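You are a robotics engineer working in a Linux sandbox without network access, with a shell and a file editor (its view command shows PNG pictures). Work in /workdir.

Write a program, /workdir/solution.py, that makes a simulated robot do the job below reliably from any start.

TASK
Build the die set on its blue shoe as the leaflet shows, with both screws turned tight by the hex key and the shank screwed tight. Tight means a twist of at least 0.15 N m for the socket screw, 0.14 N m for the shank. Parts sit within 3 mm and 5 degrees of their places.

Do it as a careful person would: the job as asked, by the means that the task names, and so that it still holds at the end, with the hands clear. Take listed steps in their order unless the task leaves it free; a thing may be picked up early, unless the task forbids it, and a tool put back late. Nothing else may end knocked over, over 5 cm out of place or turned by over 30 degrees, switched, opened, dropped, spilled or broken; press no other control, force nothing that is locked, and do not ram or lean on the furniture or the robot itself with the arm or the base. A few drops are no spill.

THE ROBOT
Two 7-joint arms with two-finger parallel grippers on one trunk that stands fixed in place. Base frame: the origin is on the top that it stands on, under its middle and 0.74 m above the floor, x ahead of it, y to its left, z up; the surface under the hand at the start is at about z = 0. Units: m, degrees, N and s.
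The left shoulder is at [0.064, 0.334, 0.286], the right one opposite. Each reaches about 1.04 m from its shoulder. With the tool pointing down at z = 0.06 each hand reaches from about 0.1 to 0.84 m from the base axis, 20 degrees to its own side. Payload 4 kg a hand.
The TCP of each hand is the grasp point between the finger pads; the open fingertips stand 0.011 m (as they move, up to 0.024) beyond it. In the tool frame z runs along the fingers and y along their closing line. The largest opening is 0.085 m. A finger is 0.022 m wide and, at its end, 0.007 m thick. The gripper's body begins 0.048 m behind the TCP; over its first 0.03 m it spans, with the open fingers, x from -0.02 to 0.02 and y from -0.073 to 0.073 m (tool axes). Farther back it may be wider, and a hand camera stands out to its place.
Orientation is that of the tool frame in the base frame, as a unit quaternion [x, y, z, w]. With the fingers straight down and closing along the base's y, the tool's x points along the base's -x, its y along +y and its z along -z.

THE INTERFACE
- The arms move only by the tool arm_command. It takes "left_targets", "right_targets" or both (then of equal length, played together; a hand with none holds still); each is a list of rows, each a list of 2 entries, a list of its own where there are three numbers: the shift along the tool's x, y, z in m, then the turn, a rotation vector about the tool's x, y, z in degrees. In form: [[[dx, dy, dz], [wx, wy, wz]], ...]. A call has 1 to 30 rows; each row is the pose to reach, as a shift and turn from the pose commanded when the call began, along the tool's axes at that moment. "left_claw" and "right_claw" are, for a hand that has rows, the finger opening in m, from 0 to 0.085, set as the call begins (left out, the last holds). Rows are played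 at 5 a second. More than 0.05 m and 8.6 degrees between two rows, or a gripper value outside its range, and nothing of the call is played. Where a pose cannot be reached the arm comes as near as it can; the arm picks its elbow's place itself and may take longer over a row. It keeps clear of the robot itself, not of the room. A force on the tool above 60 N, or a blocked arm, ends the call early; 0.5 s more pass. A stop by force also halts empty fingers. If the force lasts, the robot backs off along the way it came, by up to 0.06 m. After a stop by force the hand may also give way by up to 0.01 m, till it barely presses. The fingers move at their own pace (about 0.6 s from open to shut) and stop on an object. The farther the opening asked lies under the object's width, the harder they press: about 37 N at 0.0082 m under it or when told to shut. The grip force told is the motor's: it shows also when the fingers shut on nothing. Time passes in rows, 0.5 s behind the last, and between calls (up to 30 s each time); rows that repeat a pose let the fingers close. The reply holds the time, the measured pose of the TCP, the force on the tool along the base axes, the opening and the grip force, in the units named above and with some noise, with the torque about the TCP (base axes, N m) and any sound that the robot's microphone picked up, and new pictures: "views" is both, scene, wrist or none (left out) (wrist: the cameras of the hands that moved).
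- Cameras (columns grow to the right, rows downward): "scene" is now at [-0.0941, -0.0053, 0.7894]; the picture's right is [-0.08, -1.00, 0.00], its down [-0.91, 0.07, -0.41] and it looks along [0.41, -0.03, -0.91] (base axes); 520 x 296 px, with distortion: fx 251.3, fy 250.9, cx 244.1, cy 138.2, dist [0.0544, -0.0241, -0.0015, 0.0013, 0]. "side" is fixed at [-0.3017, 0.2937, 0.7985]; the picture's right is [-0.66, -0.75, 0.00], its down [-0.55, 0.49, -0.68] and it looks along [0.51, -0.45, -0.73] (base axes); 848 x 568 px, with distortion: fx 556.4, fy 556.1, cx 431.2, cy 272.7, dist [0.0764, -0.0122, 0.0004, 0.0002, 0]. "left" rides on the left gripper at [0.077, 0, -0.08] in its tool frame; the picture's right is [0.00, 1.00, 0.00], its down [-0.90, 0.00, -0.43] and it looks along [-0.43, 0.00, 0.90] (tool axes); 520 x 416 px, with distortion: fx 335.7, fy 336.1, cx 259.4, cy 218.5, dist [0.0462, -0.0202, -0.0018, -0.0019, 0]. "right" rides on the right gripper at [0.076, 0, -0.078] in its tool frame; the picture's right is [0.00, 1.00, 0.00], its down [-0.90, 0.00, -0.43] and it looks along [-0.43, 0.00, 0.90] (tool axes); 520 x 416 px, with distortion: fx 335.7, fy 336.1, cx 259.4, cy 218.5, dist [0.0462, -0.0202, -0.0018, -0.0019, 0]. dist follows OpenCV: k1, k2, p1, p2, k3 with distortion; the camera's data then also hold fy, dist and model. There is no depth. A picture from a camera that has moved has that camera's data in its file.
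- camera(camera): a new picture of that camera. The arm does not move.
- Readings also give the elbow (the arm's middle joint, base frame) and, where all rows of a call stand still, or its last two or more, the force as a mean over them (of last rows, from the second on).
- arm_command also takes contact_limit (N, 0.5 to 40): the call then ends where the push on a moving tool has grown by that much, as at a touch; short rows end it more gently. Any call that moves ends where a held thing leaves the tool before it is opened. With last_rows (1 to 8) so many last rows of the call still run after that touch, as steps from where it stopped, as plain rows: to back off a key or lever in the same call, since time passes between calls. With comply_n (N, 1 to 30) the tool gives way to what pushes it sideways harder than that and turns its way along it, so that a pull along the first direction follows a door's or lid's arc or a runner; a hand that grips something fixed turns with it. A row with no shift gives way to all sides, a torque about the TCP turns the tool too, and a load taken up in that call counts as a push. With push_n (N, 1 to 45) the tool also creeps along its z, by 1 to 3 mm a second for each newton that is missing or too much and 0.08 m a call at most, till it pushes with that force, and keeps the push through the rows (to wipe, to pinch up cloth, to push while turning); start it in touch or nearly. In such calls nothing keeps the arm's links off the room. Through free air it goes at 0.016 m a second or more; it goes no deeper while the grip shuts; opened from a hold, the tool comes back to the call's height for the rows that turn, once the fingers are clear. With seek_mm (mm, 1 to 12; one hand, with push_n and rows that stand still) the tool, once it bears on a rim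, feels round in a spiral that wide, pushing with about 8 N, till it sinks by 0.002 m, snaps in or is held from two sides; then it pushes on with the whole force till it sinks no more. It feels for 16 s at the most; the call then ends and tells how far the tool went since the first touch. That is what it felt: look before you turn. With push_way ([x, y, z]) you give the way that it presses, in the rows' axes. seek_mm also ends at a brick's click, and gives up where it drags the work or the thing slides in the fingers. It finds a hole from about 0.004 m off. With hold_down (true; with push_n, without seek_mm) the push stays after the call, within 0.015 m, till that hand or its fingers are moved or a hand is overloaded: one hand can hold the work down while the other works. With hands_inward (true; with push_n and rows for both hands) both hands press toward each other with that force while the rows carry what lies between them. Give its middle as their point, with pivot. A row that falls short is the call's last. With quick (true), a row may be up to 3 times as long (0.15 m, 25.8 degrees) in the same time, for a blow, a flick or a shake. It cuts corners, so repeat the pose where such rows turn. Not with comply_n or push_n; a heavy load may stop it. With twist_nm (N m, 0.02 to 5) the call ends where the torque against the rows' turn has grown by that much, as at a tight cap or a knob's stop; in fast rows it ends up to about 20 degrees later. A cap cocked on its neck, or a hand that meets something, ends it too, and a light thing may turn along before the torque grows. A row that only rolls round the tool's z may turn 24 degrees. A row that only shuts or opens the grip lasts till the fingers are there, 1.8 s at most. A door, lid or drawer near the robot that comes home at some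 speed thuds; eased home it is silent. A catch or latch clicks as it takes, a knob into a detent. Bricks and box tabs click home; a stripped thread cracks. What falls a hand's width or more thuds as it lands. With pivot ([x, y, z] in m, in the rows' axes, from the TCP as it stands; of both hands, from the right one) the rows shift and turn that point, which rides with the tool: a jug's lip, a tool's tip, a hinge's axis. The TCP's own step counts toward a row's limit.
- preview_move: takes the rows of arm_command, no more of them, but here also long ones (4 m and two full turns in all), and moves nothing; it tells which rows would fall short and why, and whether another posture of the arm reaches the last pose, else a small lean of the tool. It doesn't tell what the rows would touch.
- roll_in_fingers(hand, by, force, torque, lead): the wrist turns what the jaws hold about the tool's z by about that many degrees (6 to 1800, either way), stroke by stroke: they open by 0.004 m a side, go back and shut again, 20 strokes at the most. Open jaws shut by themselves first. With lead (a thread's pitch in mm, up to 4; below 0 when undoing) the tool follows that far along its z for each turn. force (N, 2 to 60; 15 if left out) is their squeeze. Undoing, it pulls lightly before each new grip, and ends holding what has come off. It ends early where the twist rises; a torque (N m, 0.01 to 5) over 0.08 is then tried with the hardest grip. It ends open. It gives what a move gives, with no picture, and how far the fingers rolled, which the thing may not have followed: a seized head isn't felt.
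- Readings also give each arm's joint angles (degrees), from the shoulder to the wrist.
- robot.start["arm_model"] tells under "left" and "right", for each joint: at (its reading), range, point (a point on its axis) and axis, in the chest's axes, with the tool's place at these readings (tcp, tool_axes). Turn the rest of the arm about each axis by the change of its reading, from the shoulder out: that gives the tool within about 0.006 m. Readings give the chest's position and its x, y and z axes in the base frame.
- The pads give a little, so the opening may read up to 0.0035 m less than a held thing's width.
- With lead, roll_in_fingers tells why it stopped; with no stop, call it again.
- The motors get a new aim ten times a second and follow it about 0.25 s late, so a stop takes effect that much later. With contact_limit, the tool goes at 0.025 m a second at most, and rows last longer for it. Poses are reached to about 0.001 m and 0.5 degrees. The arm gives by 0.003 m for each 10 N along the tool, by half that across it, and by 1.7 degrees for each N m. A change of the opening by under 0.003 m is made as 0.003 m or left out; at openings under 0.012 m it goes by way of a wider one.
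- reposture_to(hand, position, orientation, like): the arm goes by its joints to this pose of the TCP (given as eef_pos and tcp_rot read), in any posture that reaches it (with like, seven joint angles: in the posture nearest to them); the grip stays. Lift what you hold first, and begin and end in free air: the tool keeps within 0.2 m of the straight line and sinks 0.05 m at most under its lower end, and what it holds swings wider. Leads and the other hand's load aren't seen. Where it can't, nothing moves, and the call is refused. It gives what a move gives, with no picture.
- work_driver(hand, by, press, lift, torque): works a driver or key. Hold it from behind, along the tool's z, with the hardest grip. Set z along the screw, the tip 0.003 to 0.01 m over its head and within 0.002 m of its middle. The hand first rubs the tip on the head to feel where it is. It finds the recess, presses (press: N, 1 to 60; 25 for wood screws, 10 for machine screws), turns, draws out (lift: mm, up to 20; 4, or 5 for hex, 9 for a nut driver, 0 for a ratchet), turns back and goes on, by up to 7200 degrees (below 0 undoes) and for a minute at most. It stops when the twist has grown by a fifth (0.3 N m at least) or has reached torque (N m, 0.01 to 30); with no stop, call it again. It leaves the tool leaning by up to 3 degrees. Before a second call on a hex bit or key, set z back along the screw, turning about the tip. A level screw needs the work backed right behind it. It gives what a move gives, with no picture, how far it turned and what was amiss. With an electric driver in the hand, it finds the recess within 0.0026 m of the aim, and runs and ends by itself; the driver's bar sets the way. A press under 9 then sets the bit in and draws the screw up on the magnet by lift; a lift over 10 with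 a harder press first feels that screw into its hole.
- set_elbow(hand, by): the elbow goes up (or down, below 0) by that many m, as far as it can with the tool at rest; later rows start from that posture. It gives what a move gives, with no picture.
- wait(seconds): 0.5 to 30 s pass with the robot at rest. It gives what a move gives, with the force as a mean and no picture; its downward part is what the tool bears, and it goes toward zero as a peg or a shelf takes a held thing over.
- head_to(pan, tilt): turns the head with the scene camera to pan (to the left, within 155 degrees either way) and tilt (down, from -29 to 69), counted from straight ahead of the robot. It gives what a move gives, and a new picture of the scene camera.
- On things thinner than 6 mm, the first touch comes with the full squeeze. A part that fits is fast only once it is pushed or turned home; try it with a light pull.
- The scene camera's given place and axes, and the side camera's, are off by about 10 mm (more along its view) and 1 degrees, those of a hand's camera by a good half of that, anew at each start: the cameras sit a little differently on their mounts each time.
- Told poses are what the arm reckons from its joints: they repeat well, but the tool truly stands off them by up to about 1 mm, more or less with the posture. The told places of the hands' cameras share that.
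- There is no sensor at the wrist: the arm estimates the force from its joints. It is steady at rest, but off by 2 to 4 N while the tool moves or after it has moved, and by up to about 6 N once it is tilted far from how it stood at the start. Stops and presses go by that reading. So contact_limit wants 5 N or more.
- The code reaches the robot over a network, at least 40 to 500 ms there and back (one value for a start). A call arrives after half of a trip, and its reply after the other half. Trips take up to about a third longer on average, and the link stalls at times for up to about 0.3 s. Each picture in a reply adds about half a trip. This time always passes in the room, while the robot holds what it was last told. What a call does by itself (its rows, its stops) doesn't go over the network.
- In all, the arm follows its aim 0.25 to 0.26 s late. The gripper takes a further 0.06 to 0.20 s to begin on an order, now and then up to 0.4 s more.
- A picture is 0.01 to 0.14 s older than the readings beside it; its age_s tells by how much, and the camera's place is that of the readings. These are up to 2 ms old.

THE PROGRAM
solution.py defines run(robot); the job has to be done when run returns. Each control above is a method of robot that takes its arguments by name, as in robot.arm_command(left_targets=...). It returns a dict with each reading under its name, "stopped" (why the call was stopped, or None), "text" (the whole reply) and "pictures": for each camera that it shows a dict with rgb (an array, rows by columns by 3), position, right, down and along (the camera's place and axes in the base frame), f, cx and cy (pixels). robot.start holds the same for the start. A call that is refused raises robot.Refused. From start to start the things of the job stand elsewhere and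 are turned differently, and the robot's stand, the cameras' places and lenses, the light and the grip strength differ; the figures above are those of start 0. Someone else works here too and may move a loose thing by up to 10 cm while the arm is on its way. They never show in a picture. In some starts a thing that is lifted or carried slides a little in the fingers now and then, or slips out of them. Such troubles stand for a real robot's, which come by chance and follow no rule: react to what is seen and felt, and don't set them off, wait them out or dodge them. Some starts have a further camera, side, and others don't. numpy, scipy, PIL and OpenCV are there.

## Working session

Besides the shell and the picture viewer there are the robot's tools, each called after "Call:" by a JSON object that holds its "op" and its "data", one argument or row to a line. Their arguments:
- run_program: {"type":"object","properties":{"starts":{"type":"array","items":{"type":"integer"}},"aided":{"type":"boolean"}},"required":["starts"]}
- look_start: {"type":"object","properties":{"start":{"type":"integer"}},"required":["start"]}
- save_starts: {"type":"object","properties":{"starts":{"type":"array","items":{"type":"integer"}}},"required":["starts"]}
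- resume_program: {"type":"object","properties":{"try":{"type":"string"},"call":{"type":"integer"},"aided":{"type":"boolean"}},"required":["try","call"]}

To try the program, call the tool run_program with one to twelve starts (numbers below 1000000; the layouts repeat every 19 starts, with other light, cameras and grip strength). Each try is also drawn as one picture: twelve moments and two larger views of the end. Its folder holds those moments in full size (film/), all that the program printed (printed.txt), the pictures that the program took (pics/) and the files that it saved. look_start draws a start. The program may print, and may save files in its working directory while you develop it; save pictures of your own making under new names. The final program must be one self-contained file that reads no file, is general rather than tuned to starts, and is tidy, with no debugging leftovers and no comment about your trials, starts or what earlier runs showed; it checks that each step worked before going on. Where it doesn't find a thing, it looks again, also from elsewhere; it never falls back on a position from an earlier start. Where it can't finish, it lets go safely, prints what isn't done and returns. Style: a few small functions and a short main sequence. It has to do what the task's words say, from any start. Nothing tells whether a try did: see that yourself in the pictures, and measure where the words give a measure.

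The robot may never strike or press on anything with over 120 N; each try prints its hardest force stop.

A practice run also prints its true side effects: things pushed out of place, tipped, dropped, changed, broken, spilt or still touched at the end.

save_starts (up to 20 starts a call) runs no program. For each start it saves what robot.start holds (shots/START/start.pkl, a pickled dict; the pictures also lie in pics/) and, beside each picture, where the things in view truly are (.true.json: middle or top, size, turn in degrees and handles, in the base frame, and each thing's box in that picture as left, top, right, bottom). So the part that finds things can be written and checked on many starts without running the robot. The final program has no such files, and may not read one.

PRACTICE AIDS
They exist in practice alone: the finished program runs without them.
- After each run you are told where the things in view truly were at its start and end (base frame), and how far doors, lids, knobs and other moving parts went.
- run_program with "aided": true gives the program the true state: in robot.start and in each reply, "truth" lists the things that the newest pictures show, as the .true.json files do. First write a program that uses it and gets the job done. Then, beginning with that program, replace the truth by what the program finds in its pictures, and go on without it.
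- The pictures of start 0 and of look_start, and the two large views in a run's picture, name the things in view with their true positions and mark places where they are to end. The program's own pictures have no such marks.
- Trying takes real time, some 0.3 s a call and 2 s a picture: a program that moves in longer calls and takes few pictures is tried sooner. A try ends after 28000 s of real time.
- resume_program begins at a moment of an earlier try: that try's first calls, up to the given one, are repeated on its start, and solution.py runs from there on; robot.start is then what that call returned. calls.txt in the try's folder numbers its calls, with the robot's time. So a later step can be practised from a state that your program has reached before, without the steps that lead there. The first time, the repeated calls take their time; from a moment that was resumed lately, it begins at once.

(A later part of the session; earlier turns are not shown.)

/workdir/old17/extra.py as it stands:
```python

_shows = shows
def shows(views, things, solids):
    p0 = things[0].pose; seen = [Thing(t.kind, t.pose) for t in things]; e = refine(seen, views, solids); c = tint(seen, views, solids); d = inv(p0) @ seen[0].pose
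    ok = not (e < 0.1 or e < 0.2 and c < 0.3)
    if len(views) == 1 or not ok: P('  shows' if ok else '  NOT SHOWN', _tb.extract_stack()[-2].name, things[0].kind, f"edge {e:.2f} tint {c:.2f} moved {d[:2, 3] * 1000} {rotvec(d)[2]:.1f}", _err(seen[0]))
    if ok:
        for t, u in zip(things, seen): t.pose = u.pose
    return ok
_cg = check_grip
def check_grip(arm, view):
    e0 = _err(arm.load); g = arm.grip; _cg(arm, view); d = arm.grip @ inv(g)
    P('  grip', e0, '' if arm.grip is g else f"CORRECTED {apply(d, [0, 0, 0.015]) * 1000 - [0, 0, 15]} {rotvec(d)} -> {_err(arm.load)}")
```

Call:
{"op": "run_program", "data": {
  "starts": [44,46,48,49,58,34,57,60,61,62,54,56],
  "aided": true
}}

```text
start 44: the program ran to its end; ended at 2888 s after 1655 calls; force stops 0; side effects: none; picture: runs/022_start44/film.png
truly, at the start (base frame, m): thin pillar middle [0.295, -0.159, 0.056], turned -90.0 degrees; thick pillar middle [0.295, -0.199, 0.056], turned -90.0 degrees; die block middle [0.264, 0.298, 0.008], turned 22.0 degrees; die bush middle [0.206, 0.185, 0.008], turned 5.0 degrees; stripper plate middle [0.349, 0.202, 0.006], turned 39.0 degrees; die spring middle [0.206, 0.115, 0.025], turned -36.0 degrees; die spring middle [0.483, 0.182, 0.025], turned 147.0 degrees; top plate middle [0.438, 0.068, 0.01], turned 98.0 degrees; punch middle [0.329, -0.17, 0.028], turned 141.0 degrees; socket screw middle [0.228, -0.169, 0.005], turned 88.0 degrees; socket screw middle [0.148, -0.262, 0.005], turned 122.0 degrees; shank middle [0.455, -0.176, 0.018], turned 174.0 degrees; hex key middle [0.41, -0.271, 0.063], turned -90.0 degrees; leaflet middle [0.631, -0.016, 0.133], turned -86.0 degrees; die shoe middle [0.325, 0.0, 0.021], turned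 -90.0 degrees; carton middle [0.691, -0.365, 0.025], turned -89.0 degrees
truly, at the end (base frame, m): thin pillar middle [0.322, 0.058, 0.053], turned -69.0 degrees; thick pillar middle [0.315, -0.053, 0.053], turned -75.0 degrees; die block middle [0.319, 0.002, 0.028], turned 86.0 degrees; die bush middle [0.319, 0.003, 0.028], turned -20.0 degrees; stripper plate middle [0.319, 0.002, 0.042], turned 86.0 degrees; die spring middle [0.323, 0.058, 0.045], turned -37.0 degrees; die spring middle [0.314, -0.053, 0.045], turned 103.0 degrees; top plate middle [0.319, 0.003, 0.08], turned -93.0 degrees; punch middle [0.319, 0.003, 0.072], turned 152.0 degrees; socket screw middle [0.306, 0.024, 0.033], turned 2.0 degrees; socket screw middle [0.331, -0.02, 0.033], turned 38.0 degrees; shank middle [0.319, 0.003, 0.109], turned -79.0 degrees

start 46: the program ran to its end; ended at 1460 s after 694 calls; force stops 0; side effects: none; picture: runs/022_start46/film.png
truly, at the start (base frame, m): thin pillar middle [0.295, -0.059, 0.056], turned -90.0 degrees; thick pillar middle [0.295, -0.099, 0.056], turned -90.0 degrees; die block middle [0.243, 0.231, 0.008], turned 74.0 degrees; die bush middle [0.248, 0.363, 0.008], turned -46.0 degrees; stripper plate middle [0.527, 0.308, 0.006], turned 60.0 degrees; die spring middle [0.481, 0.116, 0.025], turned 48.0 degrees; die spring middle [0.187, 0.299, 0.025], turned 5.0 degrees; top plate middle [0.357, 0.306, 0.01], turned 103.0 degrees; punch middle [0.429, 0.033, 0.028], turned 91.0 degrees; socket screw middle [0.202, -0.058, 0.005], turned 155.0 degrees; socket screw middle [0.206, -0.224, 0.005], turned 163.0 degrees; shank middle [0.45, -0.013, 0.016], turned -171.0 degrees; hex key middle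 [0.41, -0.171, 0.063], turned -90.0 degrees; tool oil spray can middle [0.691, 0.548, 0.1], turned -93.0 degrees; die shoe middle [0.325, 0.1, 0.021], turned -90.0 degrees; leaflet middle [0.652, 0.028, 0.133], turned -85.0 degrees
truly, at the end (base frame, m): thin pillar middle [0.325, 0.156, 0.053], turned -71.0 degrees; thick pillar middle [0.325, 0.044, 0.053], turned -71.0 degrees; die block middle [0.325, 0.1, 0.028], turned 90.0 degrees; die bush middle [0.325, 0.1, 0.028], turned -66.0 degrees; stripper plate middle [0.325, 0.1, 0.042], turned -91.0 degrees; die spring middle [0.324, 0.044, 0.045], turned 7.0 degrees; die spring middle [0.325, 0.156, 0.045], turned -15.0 degrees; top plate middle [0.324, 0.1, 0.08], turned -90.0 degrees; punch middle [0.324, 0.1, 0.072], turned 90.0 degrees; socket screw middle [0.311, 0.121, 0.033], turned -123.0 degrees; socket screw middle [0.339, 0.079, 0.033], turned 36.0 degrees; shank middle [0.324, 0.1, 0.109], turned 80.0 degrees

start 48: the program ran to its end; ended at 1003 s after 771 calls; force stops 0; side effects: none; picture: runs/022_start48/film.png
truly, at the start (base frame, m): thin pillar middle [0.295, -0.109, 0.056], turned -90.0 degrees; thick pillar middle [0.295, -0.149, 0.056], turned -90.0 degrees; die block middle [0.464, 0.124, 0.008], turned -145.0 degrees; die bush middle [0.393, 0.263, 0.008], turned 157.0 degrees; stripper plate middle [0.316, 0.191, 0.006], turned -176.0 degrees; die spring middle [0.446, 0.219, 0.025], turned 174.0 degrees; die spring middle [0.438, 0.324, 0.025], turned -168.0 degrees; top plate middle [0.382, 0.441, 0.01], turned -105.0 degrees; punch middle [0.163, -0.119, 0.028], turned -120.0 degrees; socket screw middle [0.347, -0.213, 0.005], turned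 -51.0 degrees; socket screw middle [0.228, -0.177, 0.005], turned 53.0 degrees; shank middle [0.488, -0.125, 0.016], turned -16.0 degrees; hex key middle [0.41, -0.221, 0.063], turned -90.0 degrees; tool oil spray can middle [0.691, 0.498, 0.1], turned -93.0 degrees; leaflet middle [0.636, 0.14, 0.133], turned -92.0 degrees; die shoe middle [0.325, 0.05, 0.021], turned -90.0 degrees
truly, at the end (base frame, m): thin pillar middle [0.295, -0.109, 0.056], turned -90.0 degrees; thick pillar middle [0.295, -0.149, 0.056], turned -90.0 degrees; die block middle [0.325, 0.05, 0.028], turned -90.0 degrees; die bush middle [0.325, 0.049, 0.028], turned 94.0 degrees; stripper plate middle [0.313, 0.047, 0.047], turned -86.0 degrees; die spring middle [0.446, 0.219, 0.025], turned 174.0 degrees; die spring middle [0.438, 0.324, 0.025], turned -168.0 degrees; top plate middle [0.382, 0.441, 0.01], turned -105.0 degrees; punch middle [0.163, -0.119, 0.028], turned -120.0 degrees; socket screw middle [0.347, -0.213, 0.005], turned -51.0 degrees; socket screw middle [0.228, -0.177, 0.005], turned 53.0 degrees; shank middle [0.488, -0.125, 0.016], turned -16.0 degrees
Stopped because the stripper plate was not found. Not done: stripper plate, first screw, second screw, tightening the screws, thin pillar, thick pillar, first spring, second spring, top plate, punch, shank, screwing the shank tight.

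start 49: the program ran to its end; ended at 1439 s after 825 calls; force stops 0; side effects: none; picture: runs/022_start49/film.png
truly, at the start (base frame, m): thin pillar middle [0.295, -0.059, 0.056], turned -90.0 degrees; thick pillar middle [0.295, -0.099, 0.056], turned -90.0 degrees; die block middle [0.221, 0.124, 0.008], turned 29.0 degrees; die bush middle [0.251, 0.003, 0.008], turned -64.0 degrees; stripper plate middle [0.319, 0.32, 0.006], turned -71.0 degrees; die spring middle [0.136, 0.403, 0.025], turned 127.0 degrees; die spring middle [0.305, 0.234, 0.025], turned -23.0 degrees; top plate middle [0.447, 0.356, 0.01], turned -55.0 degrees; punch middle [0.393, 0.199, 0.028], turned 55.0 degrees; socket screw middle [0.185, -0.218, 0.005], turned -2.0 degrees; socket screw middle [0.214, -0.114, 0.005], turned 86.0 degrees; shank middle [0.472, 0.001, 0.016], turned 111.0 degrees; hex key middle [0.41, -0.171, 0.063], turned -90.0 degrees; carton middle [0.691, -0.265, 0.025], turned -89.0 degrees; die shoe middle [0.325, 0.1, 0.021], turned -90.0 degrees; leaflet middle [0.649, 0.027, 0.133], turned -97.0 degrees
truly, at the end (base frame, m): thin pillar middle [0.333, 0.157, 0.053], turned -56.0 degrees; thick pillar middle [0.321, 0.046, 0.053], turned -77.0 degrees; die block middle [0.327, 0.101, 0.028], turned 84.0 degrees; die bush middle [0.327, 0.102, 0.028], turned -75.0 degrees; stripper plate middle [0.327, 0.101, 0.042], turned -96.0 degrees; die spring middle [0.333, 0.157, 0.045], turned 1.0 degrees; die spring middle [0.32, 0.046, 0.045], turned -29.0 degrees; top plate middle [0.327, 0.101, 0.08], turned -96.0 degrees; punch middle [0.327, 0.101, 0.072], turned 33.0 degrees; socket screw middle [0.338, 0.079, 0.033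], turned 166.0 degrees; socket screw middle [0.315, 0.124, 0.033], turned -146.0 degrees; shank middle [0.327, 0.101, 0.109], turned 44.0 degrees

start 58: the program ran to its end; ended at 1363 s after 702 calls; force stops 0; side effects: none; picture: runs/022_start58/film.png
truly, at the start (base frame, m): thin pillar middle [0.096, -0.038, 0.056], turned -135.0 degrees; thick pillar middle [0.068, -0.066, 0.056], turned -135.0 degrees; die block middle [0.422, 0.13, 0.008], turned 126.0 degrees; die bush middle [0.365, 0.068, 0.008], turned -43.0 degrees; stripper plate middle [0.287, 0.374, 0.006], turned -54.0 degrees; die spring middle [0.485, 0.23, 0.025], turned -168.0 degrees; die spring middle [0.161, 0.257, 0.025], turned 140.0 degrees; top plate middle [0.359, 0.215, 0.01], turned -136.0 degrees; punch middle [0.326, 0.032, 0.028], turned -5.0 degrees; socket screw middle [0.083, -0.118, 0.005], turned 155.0 degrees; socket screw middle [-0.033, -0.125, 0.005], turned 131.0 degrees; shank middle [0.21, -0.169, 0.016], turned -1.0 degrees; leaflet middle [0.411, -0.228, 0.133], turned -139.0 degrees; die shoe middle [0.23, 0.053, 0.021], turned -135.0 degrees; hex key middle [0.098, -0.199, 0.063], turned -135.0 degrees; tool oil spray can middle [0.805, 0.112, 0.1], turned -138.0 degrees
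truly, at the end (base frame, m): thin pillar middle [0.096, -0.038, 0.056], turned -135.0 degrees; thick pillar middle [0.068, -0.066, 0.056], turned -135.0 degrees; die block middle [0.23, 0.053, 0.028], turned 45.0 degrees; die bush middle [0.23, 0.053, 0.028], turned -63.0 degrees; stripper plate middle [0.23, 0.053, 0.042], turned 45.0 degrees; die spring middle [0.485, 0.23, 0.025], turned -168.0 degrees; die spring middle [0.161, 0.257, 0.025], turned 140.0 degrees; top plate middle [0.359, 0.215, 0.01], turned -136.0 degrees; punch middle [0.326, 0.032, 0.028], turned -5.0 degrees; socket screw middle [0.225, 0.028, 0.04], turned 3.0 degrees; socket screw middle [0.432, 0.089, 0.005], turned 16.0 degrees; shank middle [0.21, -0.169, 0.016], turned -1.0 degrees; leaflet middle [0.411, -0.228, 0.133], turned -139.0 degrees; hex key middle [0.098, -0.199, 0.063], turned -135.0 degrees; carton middle [0.231, -0.464, 0.025], turned -134.0 degrees; die shoe middle [0.23, 0.053, 0.021], turned -135.0 degrees
Stopped because the right arm was stopped in row 27 (right hand): the arm was blocked (upper arm on something outside); the commanded pose is now the measured one. Not done: second screw, tightening the screws, thin pillar, thick pillar, first spring, second spring, top plate, punch, shank, screwing the shank tight.

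start 34: the program ran to its end; ended at 1592 s after 920 calls; force stops 0; side effects: none; picture: runs/022_start34/film.png
truly, at the start (base frame, m): thin pillar middle [0.295, -0.259, 0.056], turned -90.0 degrees; thick pillar middle [0.295, -0.299, 0.056], turned -90.0 degrees; die block middle [0.195, 0.013, 0.008], turned 139.0 degrees; die bush middle [0.278, 0.246, 0.008], turned 167.0 degrees; stripper plate middle [0.122, 0.202, 0.006], turned -106.0 degrees; die spring middle [0.377, 0.019, 0.025], turned 163.0 degrees; die spring middle [0.301, 0.153, 0.025], turned -171.0 degrees; top plate middle [0.406, 0.24, 0.01], turned 95.0 degrees; punch middle [0.406, -0.207, 0.028], turned -58.0 degrees; socket screw middle [0.176, -0.242, 0.005], turned 103.0 degrees; socket screw middle [0.16, -0.324, 0.005], turned -92.0 degrees; shank middle [0.432, -0.102, 0.016], turned -134.0 degrees; hex key middle [0.41, -0.371, 0.063], turned -90.0 degrees; leaflet middle [0.653, -0.02, 0.133], turned -87.0 degrees; die shoe middle [0.325, -0.1, 0.021], turned -90.0 degrees; tool oil spray can middle [0.691, 0.348, 0.1], turned -93.0 degrees
truly, at the end (base frame, m): thin pillar middle [0.33, -0.043, 0.053], turned -94.0 degrees; thick pillar middle [0.322, -0.155, 0.053], turned -54.0 degrees; die block middle [0.326, -0.099, 0.028], turned 88.0 degrees; die bush middle [0.326, -0.099, 0.028], turned 123.0 degrees; stripper plate middle [0.326, -0.099, 0.042], turned -93.0 degrees; die spring middle [0.323, -0.155, 0.045], turned 177.0 degrees; die spring middle [0.329, -0.042, 0.045], turned -175.0 degrees; top plate middle [0.326, -0.099, 0.08], turned -95.0 degrees; punch middle [0.326, -0.099, 0.072], turned -47.0 degrees; socket screw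 middle [0.339, -0.121, 0.033], turned -52.0 degrees; socket screw middle [0.313, -0.078, 0.033], turned 77.0 degrees; shank middle [0.326, -0.099, 0.109], turned -96.0 degrees; hex key middle [0.41, -0.371, 0.063], turned -90.0 degrees

start 57: the program ran to its end; ended at 3342 s after 1824 calls; force stops 0; side effects: none; picture: runs/022_start57/film.png
truly, at the start (base frame, m): thin pillar middle [0.245, -0.309, 0.056], turned -90.0 degrees; thick pillar middle [0.245, -0.349, 0.056], turned -90.0 degrees; die block middle [0.079, -0.192, 0.008], turned 99.0 degrees; die bush middle [0.136, 0.149, 0.008], turned 154.0 degrees; stripper plate middle [0.072, 0.224, 0.006], turned -122.0 degrees; die spring middle [0.478, 0.131, 0.025], turned -79.0 degrees; die spring middle [0.364, -0.039, 0.025], turned -108.0 degrees; top plate middle [0.24, 0.028, 0.01], turned -167.0 degrees; punch middle [0.171, -0.19, 0.028], turned -22.0 degrees; socket screw middle [0.198, -0.371, 0.005], turned -64.0 degrees; socket screw middle [0.302, -0.476, 0.005], turned 0.0 degrees; shank middle [0.403, -0.236, 0.016], turned 128.0 degrees; leaflet middle [0.591, -0.153, 0.133], turned -86.0 degrees; hex key middle [0.36, -0.421, 0.063], turned -90.0 degrees; die shoe middle [0.275, -0.15, 0.021], turned -90.0 degrees; paste tin middle [0.641, -0.622, 0.023], turned -93.0 degrees
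truly, at the end (base frame, m): thin pillar middle [0.245, -0.309, 0.056], turned -90.0 degrees; thick pillar middle [0.245, -0.349, 0.056], turned -90.0 degrees; die block middle [0.276, -0.15, 0.028], turned 87.0 degrees; die bush middle [0.276, -0.149, 0.028], turned 110.0 degrees; stripper plate middle [0.276, -0.15, 0.042], turned -92.0 degrees; die spring middle [0.478, 0.131, 0.025], turned -79.0 degrees; die spring middle [0.364, -0.039, 0.025], turned -108.0 degrees; top plate middle [0.24, 0.028, 0.01], turned -167.0 degrees; punch middle [0.171, -0.19, 0.028], turned -22.0 degrees; socket screw middle [0.253, -0.105, 0.025], turned 135.0 degrees; socket screw middle [0.289, -0.171, 0.033], turned -91.0 degrees; shank middle [0.403, -0.236, 0.016], turned 128.0 degrees; hex key middle [0.274, -0.647, 0.006], turned 95.0 degrees
Stopped because the hex key is not where it was. Not done: tightening the screws, thin pillar, thick pillar, first spring, second spring, top plate, punch, shank, screwing the shank tight.

start 60: the program ran to its end; ended at 1640 s after 767 calls; force stops 0; side effects: none; picture: runs/022_start60/film.png
truly, at the start (base frame, m): thin pillar middle [0.295, -0.209, 0.056], turned -90.0 degrees; thick pillar middle [0.295, -0.249, 0.056], turned -90.0 degrees; die block middle [0.163, -0.105, 0.008], turned -176.0 degrees; die bush middle [0.165, 0.058, 0.008], turned -171.0 degrees; stripper plate middle [0.296, 0.291, 0.006], turned -139.0 degrees; die spring middle [0.311, 0.094, 0.025], turned -112.0 degrees; die spring middle [0.471, -0.108, 0.025], turned 28.0 degrees; top plate middle [0.429, 0.061, 0.01], turned -87.0 degrees; punch middle [0.352, -0.206, 0.028], turned -129.0 degrees; socket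 screw middle [0.166, -0.213, 0.005], turned 117.0 degrees; socket screw middle [0.198, -0.286, 0.005], turned -123.0 degrees; shank middle [0.488, -0.194, 0.016], turned -107.0 degrees; hex key middle [0.41, -0.321, 0.063], turned -90.0 degrees; leaflet middle [0.647, 0.005, 0.133], turned -86.0 degrees; carton middle [0.691, -0.415, 0.025], turned -89.0 degrees; paste tin middle [0.691, -0.522, 0.023], turned -93.0 degrees
truly, at the end (base frame, m): thin pillar middle [0.326, 0.006, 0.053], turned -96.0 degrees; thick pillar middle [0.323, -0.106, 0.053], turned -70.0 degrees; die block middle [0.325, -0.05, 0.028], turned -90.0 degrees; die bush middle [0.325, -0.05, 0.028], turned -171.0 degrees; stripper plate middle [0.325, -0.05, 0.042], turned -90.0 degrees; die spring middle [0.325, 0.006, 0.045], turned -113.0 degrees; die spring middle [0.324, -0.106, 0.045], turned 67.0 degrees; top plate middle [0.325, -0.05, 0.08], turned -92.0 degrees; punch middle [0.325, -0.05, 0.072], turned -115.0 degrees; socket screw middle [0.311, -0.029, 0.033], turned 58.0 degrees; socket screw middle [0.339, -0.071, 0.033], turned 132.0 degrees; shank middle [0.325, -0.05, 0.109], turned 169.0 degrees

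start 61: the program ran to its end; ended at 1554 s after 894 calls; force stops 0; side effects: none; picture: runs/022_start61/film.png
truly, at the start (base frame, m): thin pillar middle [0.295, -0.159, 0.056], turned -90.0 degrees; thick pillar middle [0.295, -0.199, 0.056], turned -90.0 degrees; die block middle [0.235, 0.316, 0.008], turned -128.0 degrees; die bush middle [0.206, -0.013, 0.008], turned -71.0 degrees; stripper plate middle [0.351, 0.245, 0.006], turned -168.0 degrees; die spring middle [0.057, 0.076, 0.025], turned -131.0 degrees; die spring middle [0.266, 0.234, 0.025], turned -163.0 degrees; top plate middle [0.457, 0.262, 0.01], turned -100.0 degrees; punch middle [0.25, -0.147, 0.007], turned -68.0 degrees; socket screw middle [0.351, -0.248, 0.005], turned 6.0 degrees; socket screw middle [0.263, -0.245, 0.005], turned -16.0 degrees; shank middle [0.429, -0.061, 0.016], turned 173.0 degrees; hex key middle [0.41, -0.271, 0.063], turned -90.0 degrees; leaflet middle [0.633, 0.027, 0.133], turned -89.0 degrees; carton middle [0.691, -0.365, 0.025], turned -89.0 degrees; die shoe middle [0.325, 0.0, 0.021], turned -90.0 degrees
truly, at the end (base frame, m): thin pillar middle [0.326, 0.055, 0.053], turned -71.0 degrees; thick pillar middle [0.324, -0.057, 0.053], turned -72.0 degrees; die block middle [0.325, -0.001, 0.028], turned -91.0 degrees; die bush middle [0.325, -0.001, 0.028], turned -72.0 degrees; stripper plate middle [0.325, -0.001, 0.042], turned 89.0 degrees; die spring middle [0.324, -0.057, 0.045], turned -172.0 degrees; die spring middle [0.326, 0.056, 0.045], turned 179.0 degrees; top plate middle [0.325, -0.001, 0.08], turned -92.0 degrees; punch middle [0.325, -0.001, 0.072], turned -48.0 degrees; socket screw middle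 [0.339, -0.022, 0.033], turned -103.0 degrees; socket screw middle [0.312, 0.02, 0.033], turned -6.0 degrees; shank middle [0.325, -0.001, 0.109], turned 168.0 degrees

start 62: the program ran to its end; ended at 1421 s after 725 calls; force stops 0; side effects: none; picture: runs/022_start62/film.png
truly, at the start (base frame, m): thin pillar middle [0.295, -0.159, 0.056], turned -90.0 degrees; thick pillar middle [0.295, -0.199, 0.056], turned -90.0 degrees; die block middle [0.306, 0.382, 0.008], turned 59.0 degrees; die bush middle [0.261, 0.191, 0.008], turned 71.0 degrees; stripper plate middle [0.099, 0.019, 0.006], turned -164.0 degrees; die spring middle [0.282, 0.309, 0.025], turned 98.0 degrees; die spring middle [0.287, 0.132, 0.025], turned -15.0 degrees; top plate middle [0.514, 0.306, 0.01], turned 129.0 degrees; punch middle [0.356, -0.178, 0.028], turned 43.0 degrees; socket screw middle [0.432, -0.366, 0.005], turned 54.0 degrees; socket screw middle [0.335, -0.232, 0.005], turned -57.0 degrees; shank middle [0.422, -0.021, 0.016], turned -19.0 degrees; hex key middle [0.41, -0.271, 0.063], turned -90.0 degrees; carton middle [0.691, -0.365, 0.025], turned -89.0 degrees; leaflet middle [0.654, -0.034, 0.133], turned -87.0 degrees; die shoe middle [0.325, 0.0, 0.021], turned -90.0 degrees
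truly, at the end (base frame, m): thin pillar middle [0.329, 0.055, 0.053], turned -75.0 degrees; thick pillar middle [0.321, -0.057, 0.053], turned -74.0 degrees; die block middle [0.324, -0.001, 0.028], turned 86.0 degrees; die bush middle [0.325, 0.0, 0.028], turned 47.0 degrees; stripper plate middle [0.324, -0.001, 0.042], turned -94.0 degrees; die spring middle [0.329, 0.056, 0.045], turned 74.0 degrees; die spring middle [0.32, -0.057, 0.045], turned -17.0 degrees; top plate middle [0.325, -0.001, 0.08], turned -94.0 degrees; punch middle [0.325, -0.001, 0.072], turned 61.0 degrees; socket screw middle [0.337, -0.022, 0.033], turned -107.0 degrees; shank middle [0.325, -0.001, 0.109], turned 136.0 degrees

start 54: the program ran to its end; ended at 1475 s after 785 calls; force stops 0; side effects: none; picture: runs/022_start54/film.png
truly, at the start (base frame, m): thin pillar middle [0.295, -0.159, 0.056], turned -90.0 degrees; thick pillar middle [0.295, -0.199, 0.056], turned -90.0 degrees; die block middle [0.165, 0.238, 0.008], turned -77.0 degrees; die bush middle [0.179, -0.047, 0.008], turned 130.0 degrees; stripper plate middle [0.461, 0.353, 0.006], turned 160.0 degrees; die spring middle [0.343, -0.118, 0.025], turned 118.0 degrees; die spring middle [0.17, 0.32, 0.025], turned -37.0 degrees; top plate middle [0.378, 0.197, 0.01], turned -167.0 degrees; punch middle [0.188, -0.288, 0.028], turned 113.0 degrees; socket screw middle [0.237, -0.159, 0.005], turned 86.0 degrees; socket screw middle [0.338, -0.251, 0.005], turned -39.0 degrees; shank middle [0.474, 0.084, 0.016], turned -11.0 degrees; hex key middle [0.41, -0.271, 0.063], turned -90.0 degrees; die shoe middle [0.325, 0.0, 0.021], turned -90.0 degrees; leaflet middle [0.627,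 -0.043, 0.133], turned -91.0 degrees; carton middle [0.691, -0.365, 0.025], turned -89.0 degrees
truly, at the end (base frame, m): thin pillar middle [0.325, 0.056, 0.053], turned -70.0 degrees; thick pillar middle [0.325, -0.056, 0.053], turned -69.0 degrees; die block middle [0.325, 0.0, 0.028], turned 90.0 degrees; die bush middle [0.325, 0.0, 0.028], turned 131.0 degrees; stripper plate middle [0.325, 0.0, 0.042], turned 90.0 degrees; die spring middle [0.324, -0.056, 0.045], turned 138.0 degrees; die spring middle [0.324, 0.056, 0.045], turned -39.0 degrees; top plate middle [0.325, -0.001, 0.08], turned -90.0 degrees; punch middle [0.325, -0.001, 0.072], turned 137.0 degrees; socket screw middle [0.339, -0.021, 0.033], turned -60.0 degrees; socket screw middle [0.311, 0.021, 0.033], turned -125.0 degrees; shank middle [0.325, -0.001, 0.109], turned 78.0 degrees

start 56: the program ran to its end; ended at 1986 s after 1015 calls; force stops 0; side effects: none; picture: runs/022_start56/film.png
truly, at the start (base frame, m): thin pillar middle [0.245, -0.109, 0.056], turned -90.0 degrees; thick pillar middle [0.245, -0.149, 0.056], turned -90.0 degrees; die block middle [0.384, -0.069, 0.008], turned 54.0 degrees; die bush middle [0.446, 0.249, 0.008], turned -116.0 degrees; stripper plate middle [0.318, 0.199, 0.006], turned -114.0 degrees; die spring middle [0.115, 0.187, 0.025], turned -35.0 degrees; die spring middle [0.383, 0.107, 0.025], turned 54.0 degrees; top plate middle [0.329, 0.407, 0.01], turned -100.0 degrees; punch middle [0.287, -0.109, 0.028], turned 132.0 degrees; socket screw middle [0.434, -0.227, 0.005], turned -17.0 degrees; socket screw middle [0.163, -0.225, 0.005], turned 94.0 degrees; shank middle [0.406, 0.008, 0.016], turned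 -15.0 degrees; hex key middle [0.36, -0.221, 0.063], turned -90.0 degrees; leaflet middle [0.604, 0.033, 0.133], turned -87.0 degrees; die shoe middle [0.275, 0.05, 0.021], turned -90.0 degrees; carton middle [0.641, -0.315, 0.025], turned -89.0 degrees
truly, at the end (base frame, m): thin pillar middle [0.276, 0.107, 0.053], turned -72.0 degrees; thick pillar middle [0.272, -0.005, 0.053], turned -73.0 degrees; die block middle [0.274, 0.05, 0.028], turned 88.0 degrees; die bush middle [0.274, 0.05, 0.028], turned -179.0 degrees; stripper plate middle [0.274, 0.05, 0.042], turned -92.0 degrees; die spring middle [0.276, 0.106, 0.045], turned -39.0 degrees; die spring middle [0.271, -0.006, 0.045], turned 53.0 degrees; top plate middle [0.274, 0.051, 0.08], turned -93.0 degrees; punch middle [0.274, 0.051, 0.072], turned 135.0 degrees; socket screw middle [0.261, 0.072, 0.033], turned -87.0 degrees; socket screw middle [0.287, 0.028, 0.033], turned 41.0 degrees; shank middle [0.274, 0.051, 0.109], turned 22.0 degrees
```

```bash
cd /workdir; for s in 44 46 48 49 58 34 57 60 61 62 54 56; do echo "--- $s"; grep -E "TROUBLE|REFUSED" runs/022_start$s/log.txt | cut -c1-170 | head -14; done
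```

```text
--- 44
[202 320s] TROUBLE the fingers missed the screw
[1035 1910s] TROUBLE the hex key is not where it was
[1119 2036s] TROUBLE the left arm did not get there
[1122 2041s] TROUBLE the left arm was stopped in row 3 (left hand): the arm was blocked (hand on something outside); the commanded pose is now the measured one
[1294 2293s] TROUBLE the spring slipped out of the fingers
[1406 2446s] TROUBLE the top plate slipped out of the fingers
[1521 2610s] TROUBLE the shank slipped out of the fingers
--- 46
--- 48
[175 256s] TROUBLE the stripper plate does not go in
[178 259s] TROUBLE the stripper plate slipped out of the fingers
[295 391s] TROUBLE the stripper plate was not found
[411 538s] TROUBLE the stripper plate was not found
[531 687s] TROUBLE the stripper plate was not found
[649 835s] TROUBLE the stripper plate was not found
[766 978s] TROUBLE the stripper plate was not found
[766 978s] TROUBLE the stripper plate was not found
--- 49
[725 1230s] TROUBLE the shank slipped out of the fingers
--- 58
[166 349s] TROUBLE the screw is not where it was
[269 573s] TROUBLE the right arm was stopped in row 16 (right hand): the arm was blocked (upper arm on something outside); the commanded pose is now the measured one
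[339 701s] TROUBLE the right arm was stopped in row 27 (right hand): the arm was blocked (upper arm on something outside); the commanded pose is now the measured one
[407 825s] TROUBLE the right arm was stopped in row 28 (right hand): the arm was blocked (upper arm on something outside); the commanded pose is now the measured one
[476 950s] TROUBLE the right arm was stopped in row 28 (right hand): the arm was blocked (upper arm on something outside); the commanded pose is now the measured one
[548 1080s] TROUBLE the right arm was stopped in row 27 (right hand): the arm was blocked (upper arm on something outside); the commanded pose is now the measured one
[619 1209s] TROUBLE the right arm was stopped in row 27 (right hand): the arm was blocked (upper arm on something outside); the commanded pose is now the measured one
[690 1337s] TROUBLE the right arm was stopped in row 27 (right hand): the arm was blocked (upper arm on something outside); the commanded pose is now the measured one
[690 1337s] TROUBLE the right arm was stopped in row 27 (right hand): the arm was blocked (upper arm on something outside); the commanded pose is now the measured one
--- 34
[145 208s] TROUBLE the stripper plate is not where it was
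[794 1329s] TROUBLE the shank slipped out of the fingers
--- 57
[540 1027s] TROUBLE the hex key slipped out of the fingers
[963 1914s] TROUBLE a screw does not come tight
[1393 2800s] TROUBLE a screw does not come tight
[1558 3018s] TROUBLE the hex key is not where it was
[1628 3103s] TROUBLE the hex key is not where it was
[1701 3190s] TROUBLE the hex key is not where it was
[1820 3336s] TROUBLE the hex key is not where it was
[1820 3336s] TROUBLE the hex key is not where it was
--- 60
--- 61
[559 964s] TROUBLE the spring is not where it was
[736 1236s] TROUBLE the punch does not go in
--- 62
--- 54
[96 154s] TROUBLE the fingers missed the die block
--- 56
[220 390s] TROUBLE the screw slipped out of the fingers
[498 938s] TROUBLE the hex key slipped out of the fingers
```

```bash
cd /workdir; sed -n '/== stripper plate/,$p' runs/022_start48/log.txt | cut -c1-260 | head -60; cat dev/extra.py; cat t37.py
```

```text
[133 200s] == stripper plate
[137 206s]  choose stripper plate 0.3s right w 48 bother 0.0 pitch 0 spin -60 -> pitch -0 spin 35
[142 215s]   shows take stripper plate edge [41.  40.4] moved [0.5 0.2] -0.0 err [-0.2  1.   0. ] tilt 0 yaw 0.0
[144 219s]   arm_comm r contact=9 z=22.8 F=[-0.4  0.3 -0.6] w=56.9  
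[145 220s]   arm_comm r right_c=0.0 z=23.2 F=[-0.3  0.2  0.3] w=47.9  
[150 227s]   grip err [0.2 1.5 2.5] tilt 0 yaw 0.0 fits [45.4 40.1]  
[150 227s]   shows line_up shoe edge [38.7 37.7] moved [-0.5  0.2] 0.2 err [-0.3  0.8 -0. ] tilt 0 yaw 0.0
[152 230s]   arm_comm r contact=8 z=61.8 F=[-0.4  0.6 -2.1] w=47.9 load [-0.3 -0.  38.6] tilt 0.2 stopped in row 4 (right hand): the force on the tool changed by as much as was asked; the commanded pose now lies on the row's line, as far along as the tool got
[153 231s]   arm_comm r contact=30 z=61.7 F=[-2.5 -2.2  9.7] w=47.9 load [-0.8  0.4 38.5] tilt 0.2 
[158 235s]   grip err [-0.6  1.4  2.7] tilt 0 yaw 0.0 fits [44.9 42.2]  
[158 235s]   shows line_up shoe edge [38.6 38.6] moved [0.1 0.1] 0.0 err [-0.2  0.7 -0. ] tilt 0 yaw 0.0
[160 239s]   arm_comm r contact=8 z=61.6 F=[ 1.  -0.2 -2.5] w=47.9 load [-0.1 -0.3 38.4] tilt 0.2 stopped in row 4 (right hand): the force on the tool changed by as much as was asked; the commanded pose now lies on the row's line, as far along as the tool got
[161 240s]   arm_comm r contact=30 z=61.5 F=[-1.2 -1.9 11.2] w=47.9 load [-0.5 -0.  38.3] tilt 0.2 
[164 242s]   grip err [-0.8  1.2  1.8] tilt 0 yaw 0.0 fits [45.4 43.4]  
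[164 242s]   shows line_up shoe edge [38.6 38.3] moved [-0.  -0.2] -0.1 err [-0.4  0.7 -0. ] tilt 0 yaw -0.0
[166 246s]   arm_comm r contact=8 z=61.5 F=[-0.1 -1.3 -1.5] w=47.9 load [-0.3 -0.2 38.3] tilt 0.3 stopped in row 4 (right hand): the force on the tool changed by as much as was asked; the commanded pose now lies on the row's line, as far along as the tool got
[167 247s]   arm_comm r contact=30 z=61.4 F=[-0.7 -3.1  8.2] w=47.9 load [-0.8  0.1 38.2] tilt 0.5 
[170 249s]   grip err [-0.3  1.6  2. ] tilt 0 yaw 0.0 fits [45.2 44. ]  
[170 249s]   shows line_up shoe edge [36.5 36.5] moved [0.1 0. ] -0.0 err [-0.4  0.6 -0. ] tilt 0 yaw -0.0
[172 253s]   arm_comm r contact=8 z=61.4 F=[-1.  -0.3 -1.8] w=47.9 load [-0.3  0.1 38.2] tilt 0.2 stopped in row 4 (right hand): the force on the tool changed by as much as was asked; the commanded pose now lies on the row's line, as far along as the tool got
[173 254s]   arm_comm r contact=30 z=61.3 F=[-2.9 -2.7 10.1] w=47.9 load [-0.8  0.5 38.1] tilt 0.2 
[175 256s] TROUBLE the stripper plate does not go in
[176 257s]   arm_comm r right_c=0.0 z=77.0 F=[ 0.4 -1.6 -2.9] w=47.9 load [-1.1  0.1 53.8] tilt 0.2 
[178 259s]   arm_comm r  z=138.7 F=[-0.9 -0.2  0.6] w=0.0 load [ -1.9   0.8 115.5] tilt 0.1 stopped in row 1 (right hand): the held thing left the tool; the commanded pose is now the measured one
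[178 259s] TROUBLE the stripper plate slipped out of the fingers
[179 260s]   arm_comm r right_c=0.0 z=138.6 F=[-0.9 -0.2  0.5] w=0.0 load [ -1.8   0.7 115.4] tilt 0.1 
[241 322s]   NOT SHOWN take_stock punch edge [0. 0.] moved [0. 0.] -0.0 err [-151.5  631.6   -0. ] tilt 0
[241 322s] stock: missing ['stripper plate'] 18 views 14s shoe [324.6  50.4]; hex key [ 409.9 -220.3]; spring [437.6 323.9]; spring [445.4 219.5]; top plate [382.2 441.1]; thick pillar [ 295.3 -148.4]; thin pillar [ 295.3 -108.5]; shank [ 487.4 -124. ] L; scre
[295 391s] stock: missing ['stripper plate'] 34 views 16s shoe [324.8  50.4]; hex key [ 409.9 -220.3]; spring [437.6 323.9]; spring [445.6 219.5]; top plate [381.9 441.1]; thick pillar [ 294.7 -148.4]; thin pillar [ 294.7 -108.2]; shank [ 487.7 -124.2] L; scre
[295 391s] TROUBLE the stripper plate was not found
[358 471s] stock: missing ['stripper plate'] 18 views 13s shoe [324.6  50.4]; hex key [ 409.9 -220.3]; spring [437.6 324.1]; spring [445.6 219.8]; top plate [381.9 441.3]; thick pillar [ 294.7 -148.4]; thin pillar [ 294.7 -108.2]; shank [ 487.7 -124.2] L; scre
[411 538s] stock: missing ['stripper plate'] 34 views 16s shoe [324.6  50.4]; hex key [ 409.7 -220.3]; spring [437.6 324.1]; spring [445.6 219.8]; top plate [381.9 441.3]; thick pillar [ 294.7 -148.4]; thin pillar [ 294.7 -108.2]; shank [ 487.6 -124. ] L; scre
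[411 538s] TROUBLE the stripper plate was not found
[474 616s] stock: missing ['stripper plate'] 18 views 13s shoe [324.6  50.4]; hex key [ 409.7 -220.3]; spring [437.3 323.9]; spring [445.4 219.5]; top plate [381.9 441.1]; thick pillar [ 294.7 -148.3]; thin pillar [ 294.5 -108.5]; shank [ 487.8 -124. ] L; scre
[531 687s] stock: missing ['stripper plate'] 34 views 16s shoe [324.6  50.4]; hex key [ 409.8 -220.3]; spring [437.6 323.7]; spring [445.6 219.5]; top plate [381.9 440.9]; thick pillar [ 294.7 -148.7]; thin pillar [ 294.5 -108.5]; shank [ 487.6 -124. ] L; scre
[531 687s] TROUBLE the stripper plate was not found
[595 767s] stock: missing ['stripper plate'] 18 views 13s shoe [325.2  50.4]; hex key [ 410. -220.]; spring [437.6 323.9]; spring [445.6 219.5]; top plate [382.2 440.9]; thick pillar [ 295.  -148.2]; thin pillar [ 294.7 -108.2]; shank [ 488.1 -124.4] L; screw 
[649 835s] stock: missing ['stripper plate'] 34 views 14s shoe [324.9  50.1]; hex key [ 410. -220.]; spring [437.8 323.7]; spring [445.6 219.5]; top plate [382.2 440.9]; thick pillar [ 295.  -148.4]; thin pillar [ 295.  -108.2]; shank [ 488.1 -124.2] L; screw 
[649 835s] TROUBLE the stripper plate was not found
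[711 911s] stock: missing ['stripper plate'] 18 views 12s shoe [324.9  50.4]; hex key [ 409.8 -220.3]; spring [437.8 323.9]; spring [445.6 219.8]; top plate [382.2 441.4]; thick pillar [ 295.  -148.4]; thin pillar [ 295.  -108.5]; shank [ 488. -124.] L; screw 
[766 978s] stock: missing ['stripper plate'] 34 views 15s shoe [324.9  50.4]; hex key [ 409.8 -220.3]; spring [437.8 323.9]; spring [445.8 219.8]; top plate [382.2 441.2]; thick pillar [ 295.  -148.3]; thin pillar [ 295.  -108.5]; shank [ 487.9 -124.2] L; scre
[766 978s] TROUBLE the stripper plate was not found
[766 978s] TROUBLE the stripper plate was not found
[771 1003s] END
_refine = refine
def refine(*a):
    _S['edges'] = _S.get('edges', [0])[-1:] + [_refine(*a)]; return _S['edges'][-1]
_shows = shows
def shows(views, things, solids):
    p0 = things[0].pose; ok = _shows(views, things, solids); d = inv(p0) @ things[0].pose
    if len(views) == 1 or not ok: P('  shows' if ok else '  NOT SHOWN', _tb.extract_stack()[-2].name, things[0].kind, f"edge {np.array(_S['edges']) * 100} moved {d[:2, 3] * 1000} {rotvec(d)[2]:.1f}", _err(things[0]))
    return ok
_fit = fit
def fit(*a):
    _S['fits'] = _S.get('fits', [0])[-1:] + [_fit(*a)]; return _S['fits'][-1]
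_cg = check_grip
def check_grip(arm, views):
    e0 = _err(arm.load); g = arm.grip; _cg(arm, views); d = arm.grip @ inv(g)
    P('  grip', e0, f"fits {np.array(_S['fits']) * 100}", '' if np.allclose(g, arm.grip) else f"CORRECTED foot {(arm.grip - g)[:3, 3] * 1000} {rotvec(d)} -> {_err(arm.load)}", f"tip {arm.grip[:3, 3] * 1000} lean {np.degrees(np.arccos(min(-arm.grip[2, 2], 1))):.1f}" if arm.load.kind == 'hex key' else '')
_patch('spread_arms', lambda r, b: P('spread', [np.round(a.joints) for a in b.arms]))
_si = Bench.send_idle
def _send(s, goals): _si(s, goals); P('  idle at', s.idle.name, s.idle.polar(s.idle.pose) * [1, 1000, 1000, 1, 1, 1], f'slack {s.idle.slack(s.idle.pose):.0f}')
Bench.send_idle = _send
import sys; sys.path.insert(0,'dev')
from lab import *
run,a,b=sys.argv[1],int(sys.argv[2]),int(sys.argv[3])
V=[v for v in run_views(run) if a<=v.n<=b]
ims=[]
for v in V[:20]:
    im=v.rgb[...,::-1].copy(); cv2.putText(im,f'{v.n} {v.cam}',(5,20),0,0.7,(0,0,255),2); ims.append(cv2.resize(im,(390,312),interpolation=cv2.INTER_AREA))
    print(v.n,[(t['name'][-6:],t['centre'],t['tilt']) for t in v.truth if sys.argv[4] in t['name']])
while len(ims)%5: ims.append(ims[0]*0)
cv2.imwrite('v/a.png',np.vstack([np.hstack(ims[i:i+5]) for i in range(0,len(ims),5)]))
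```

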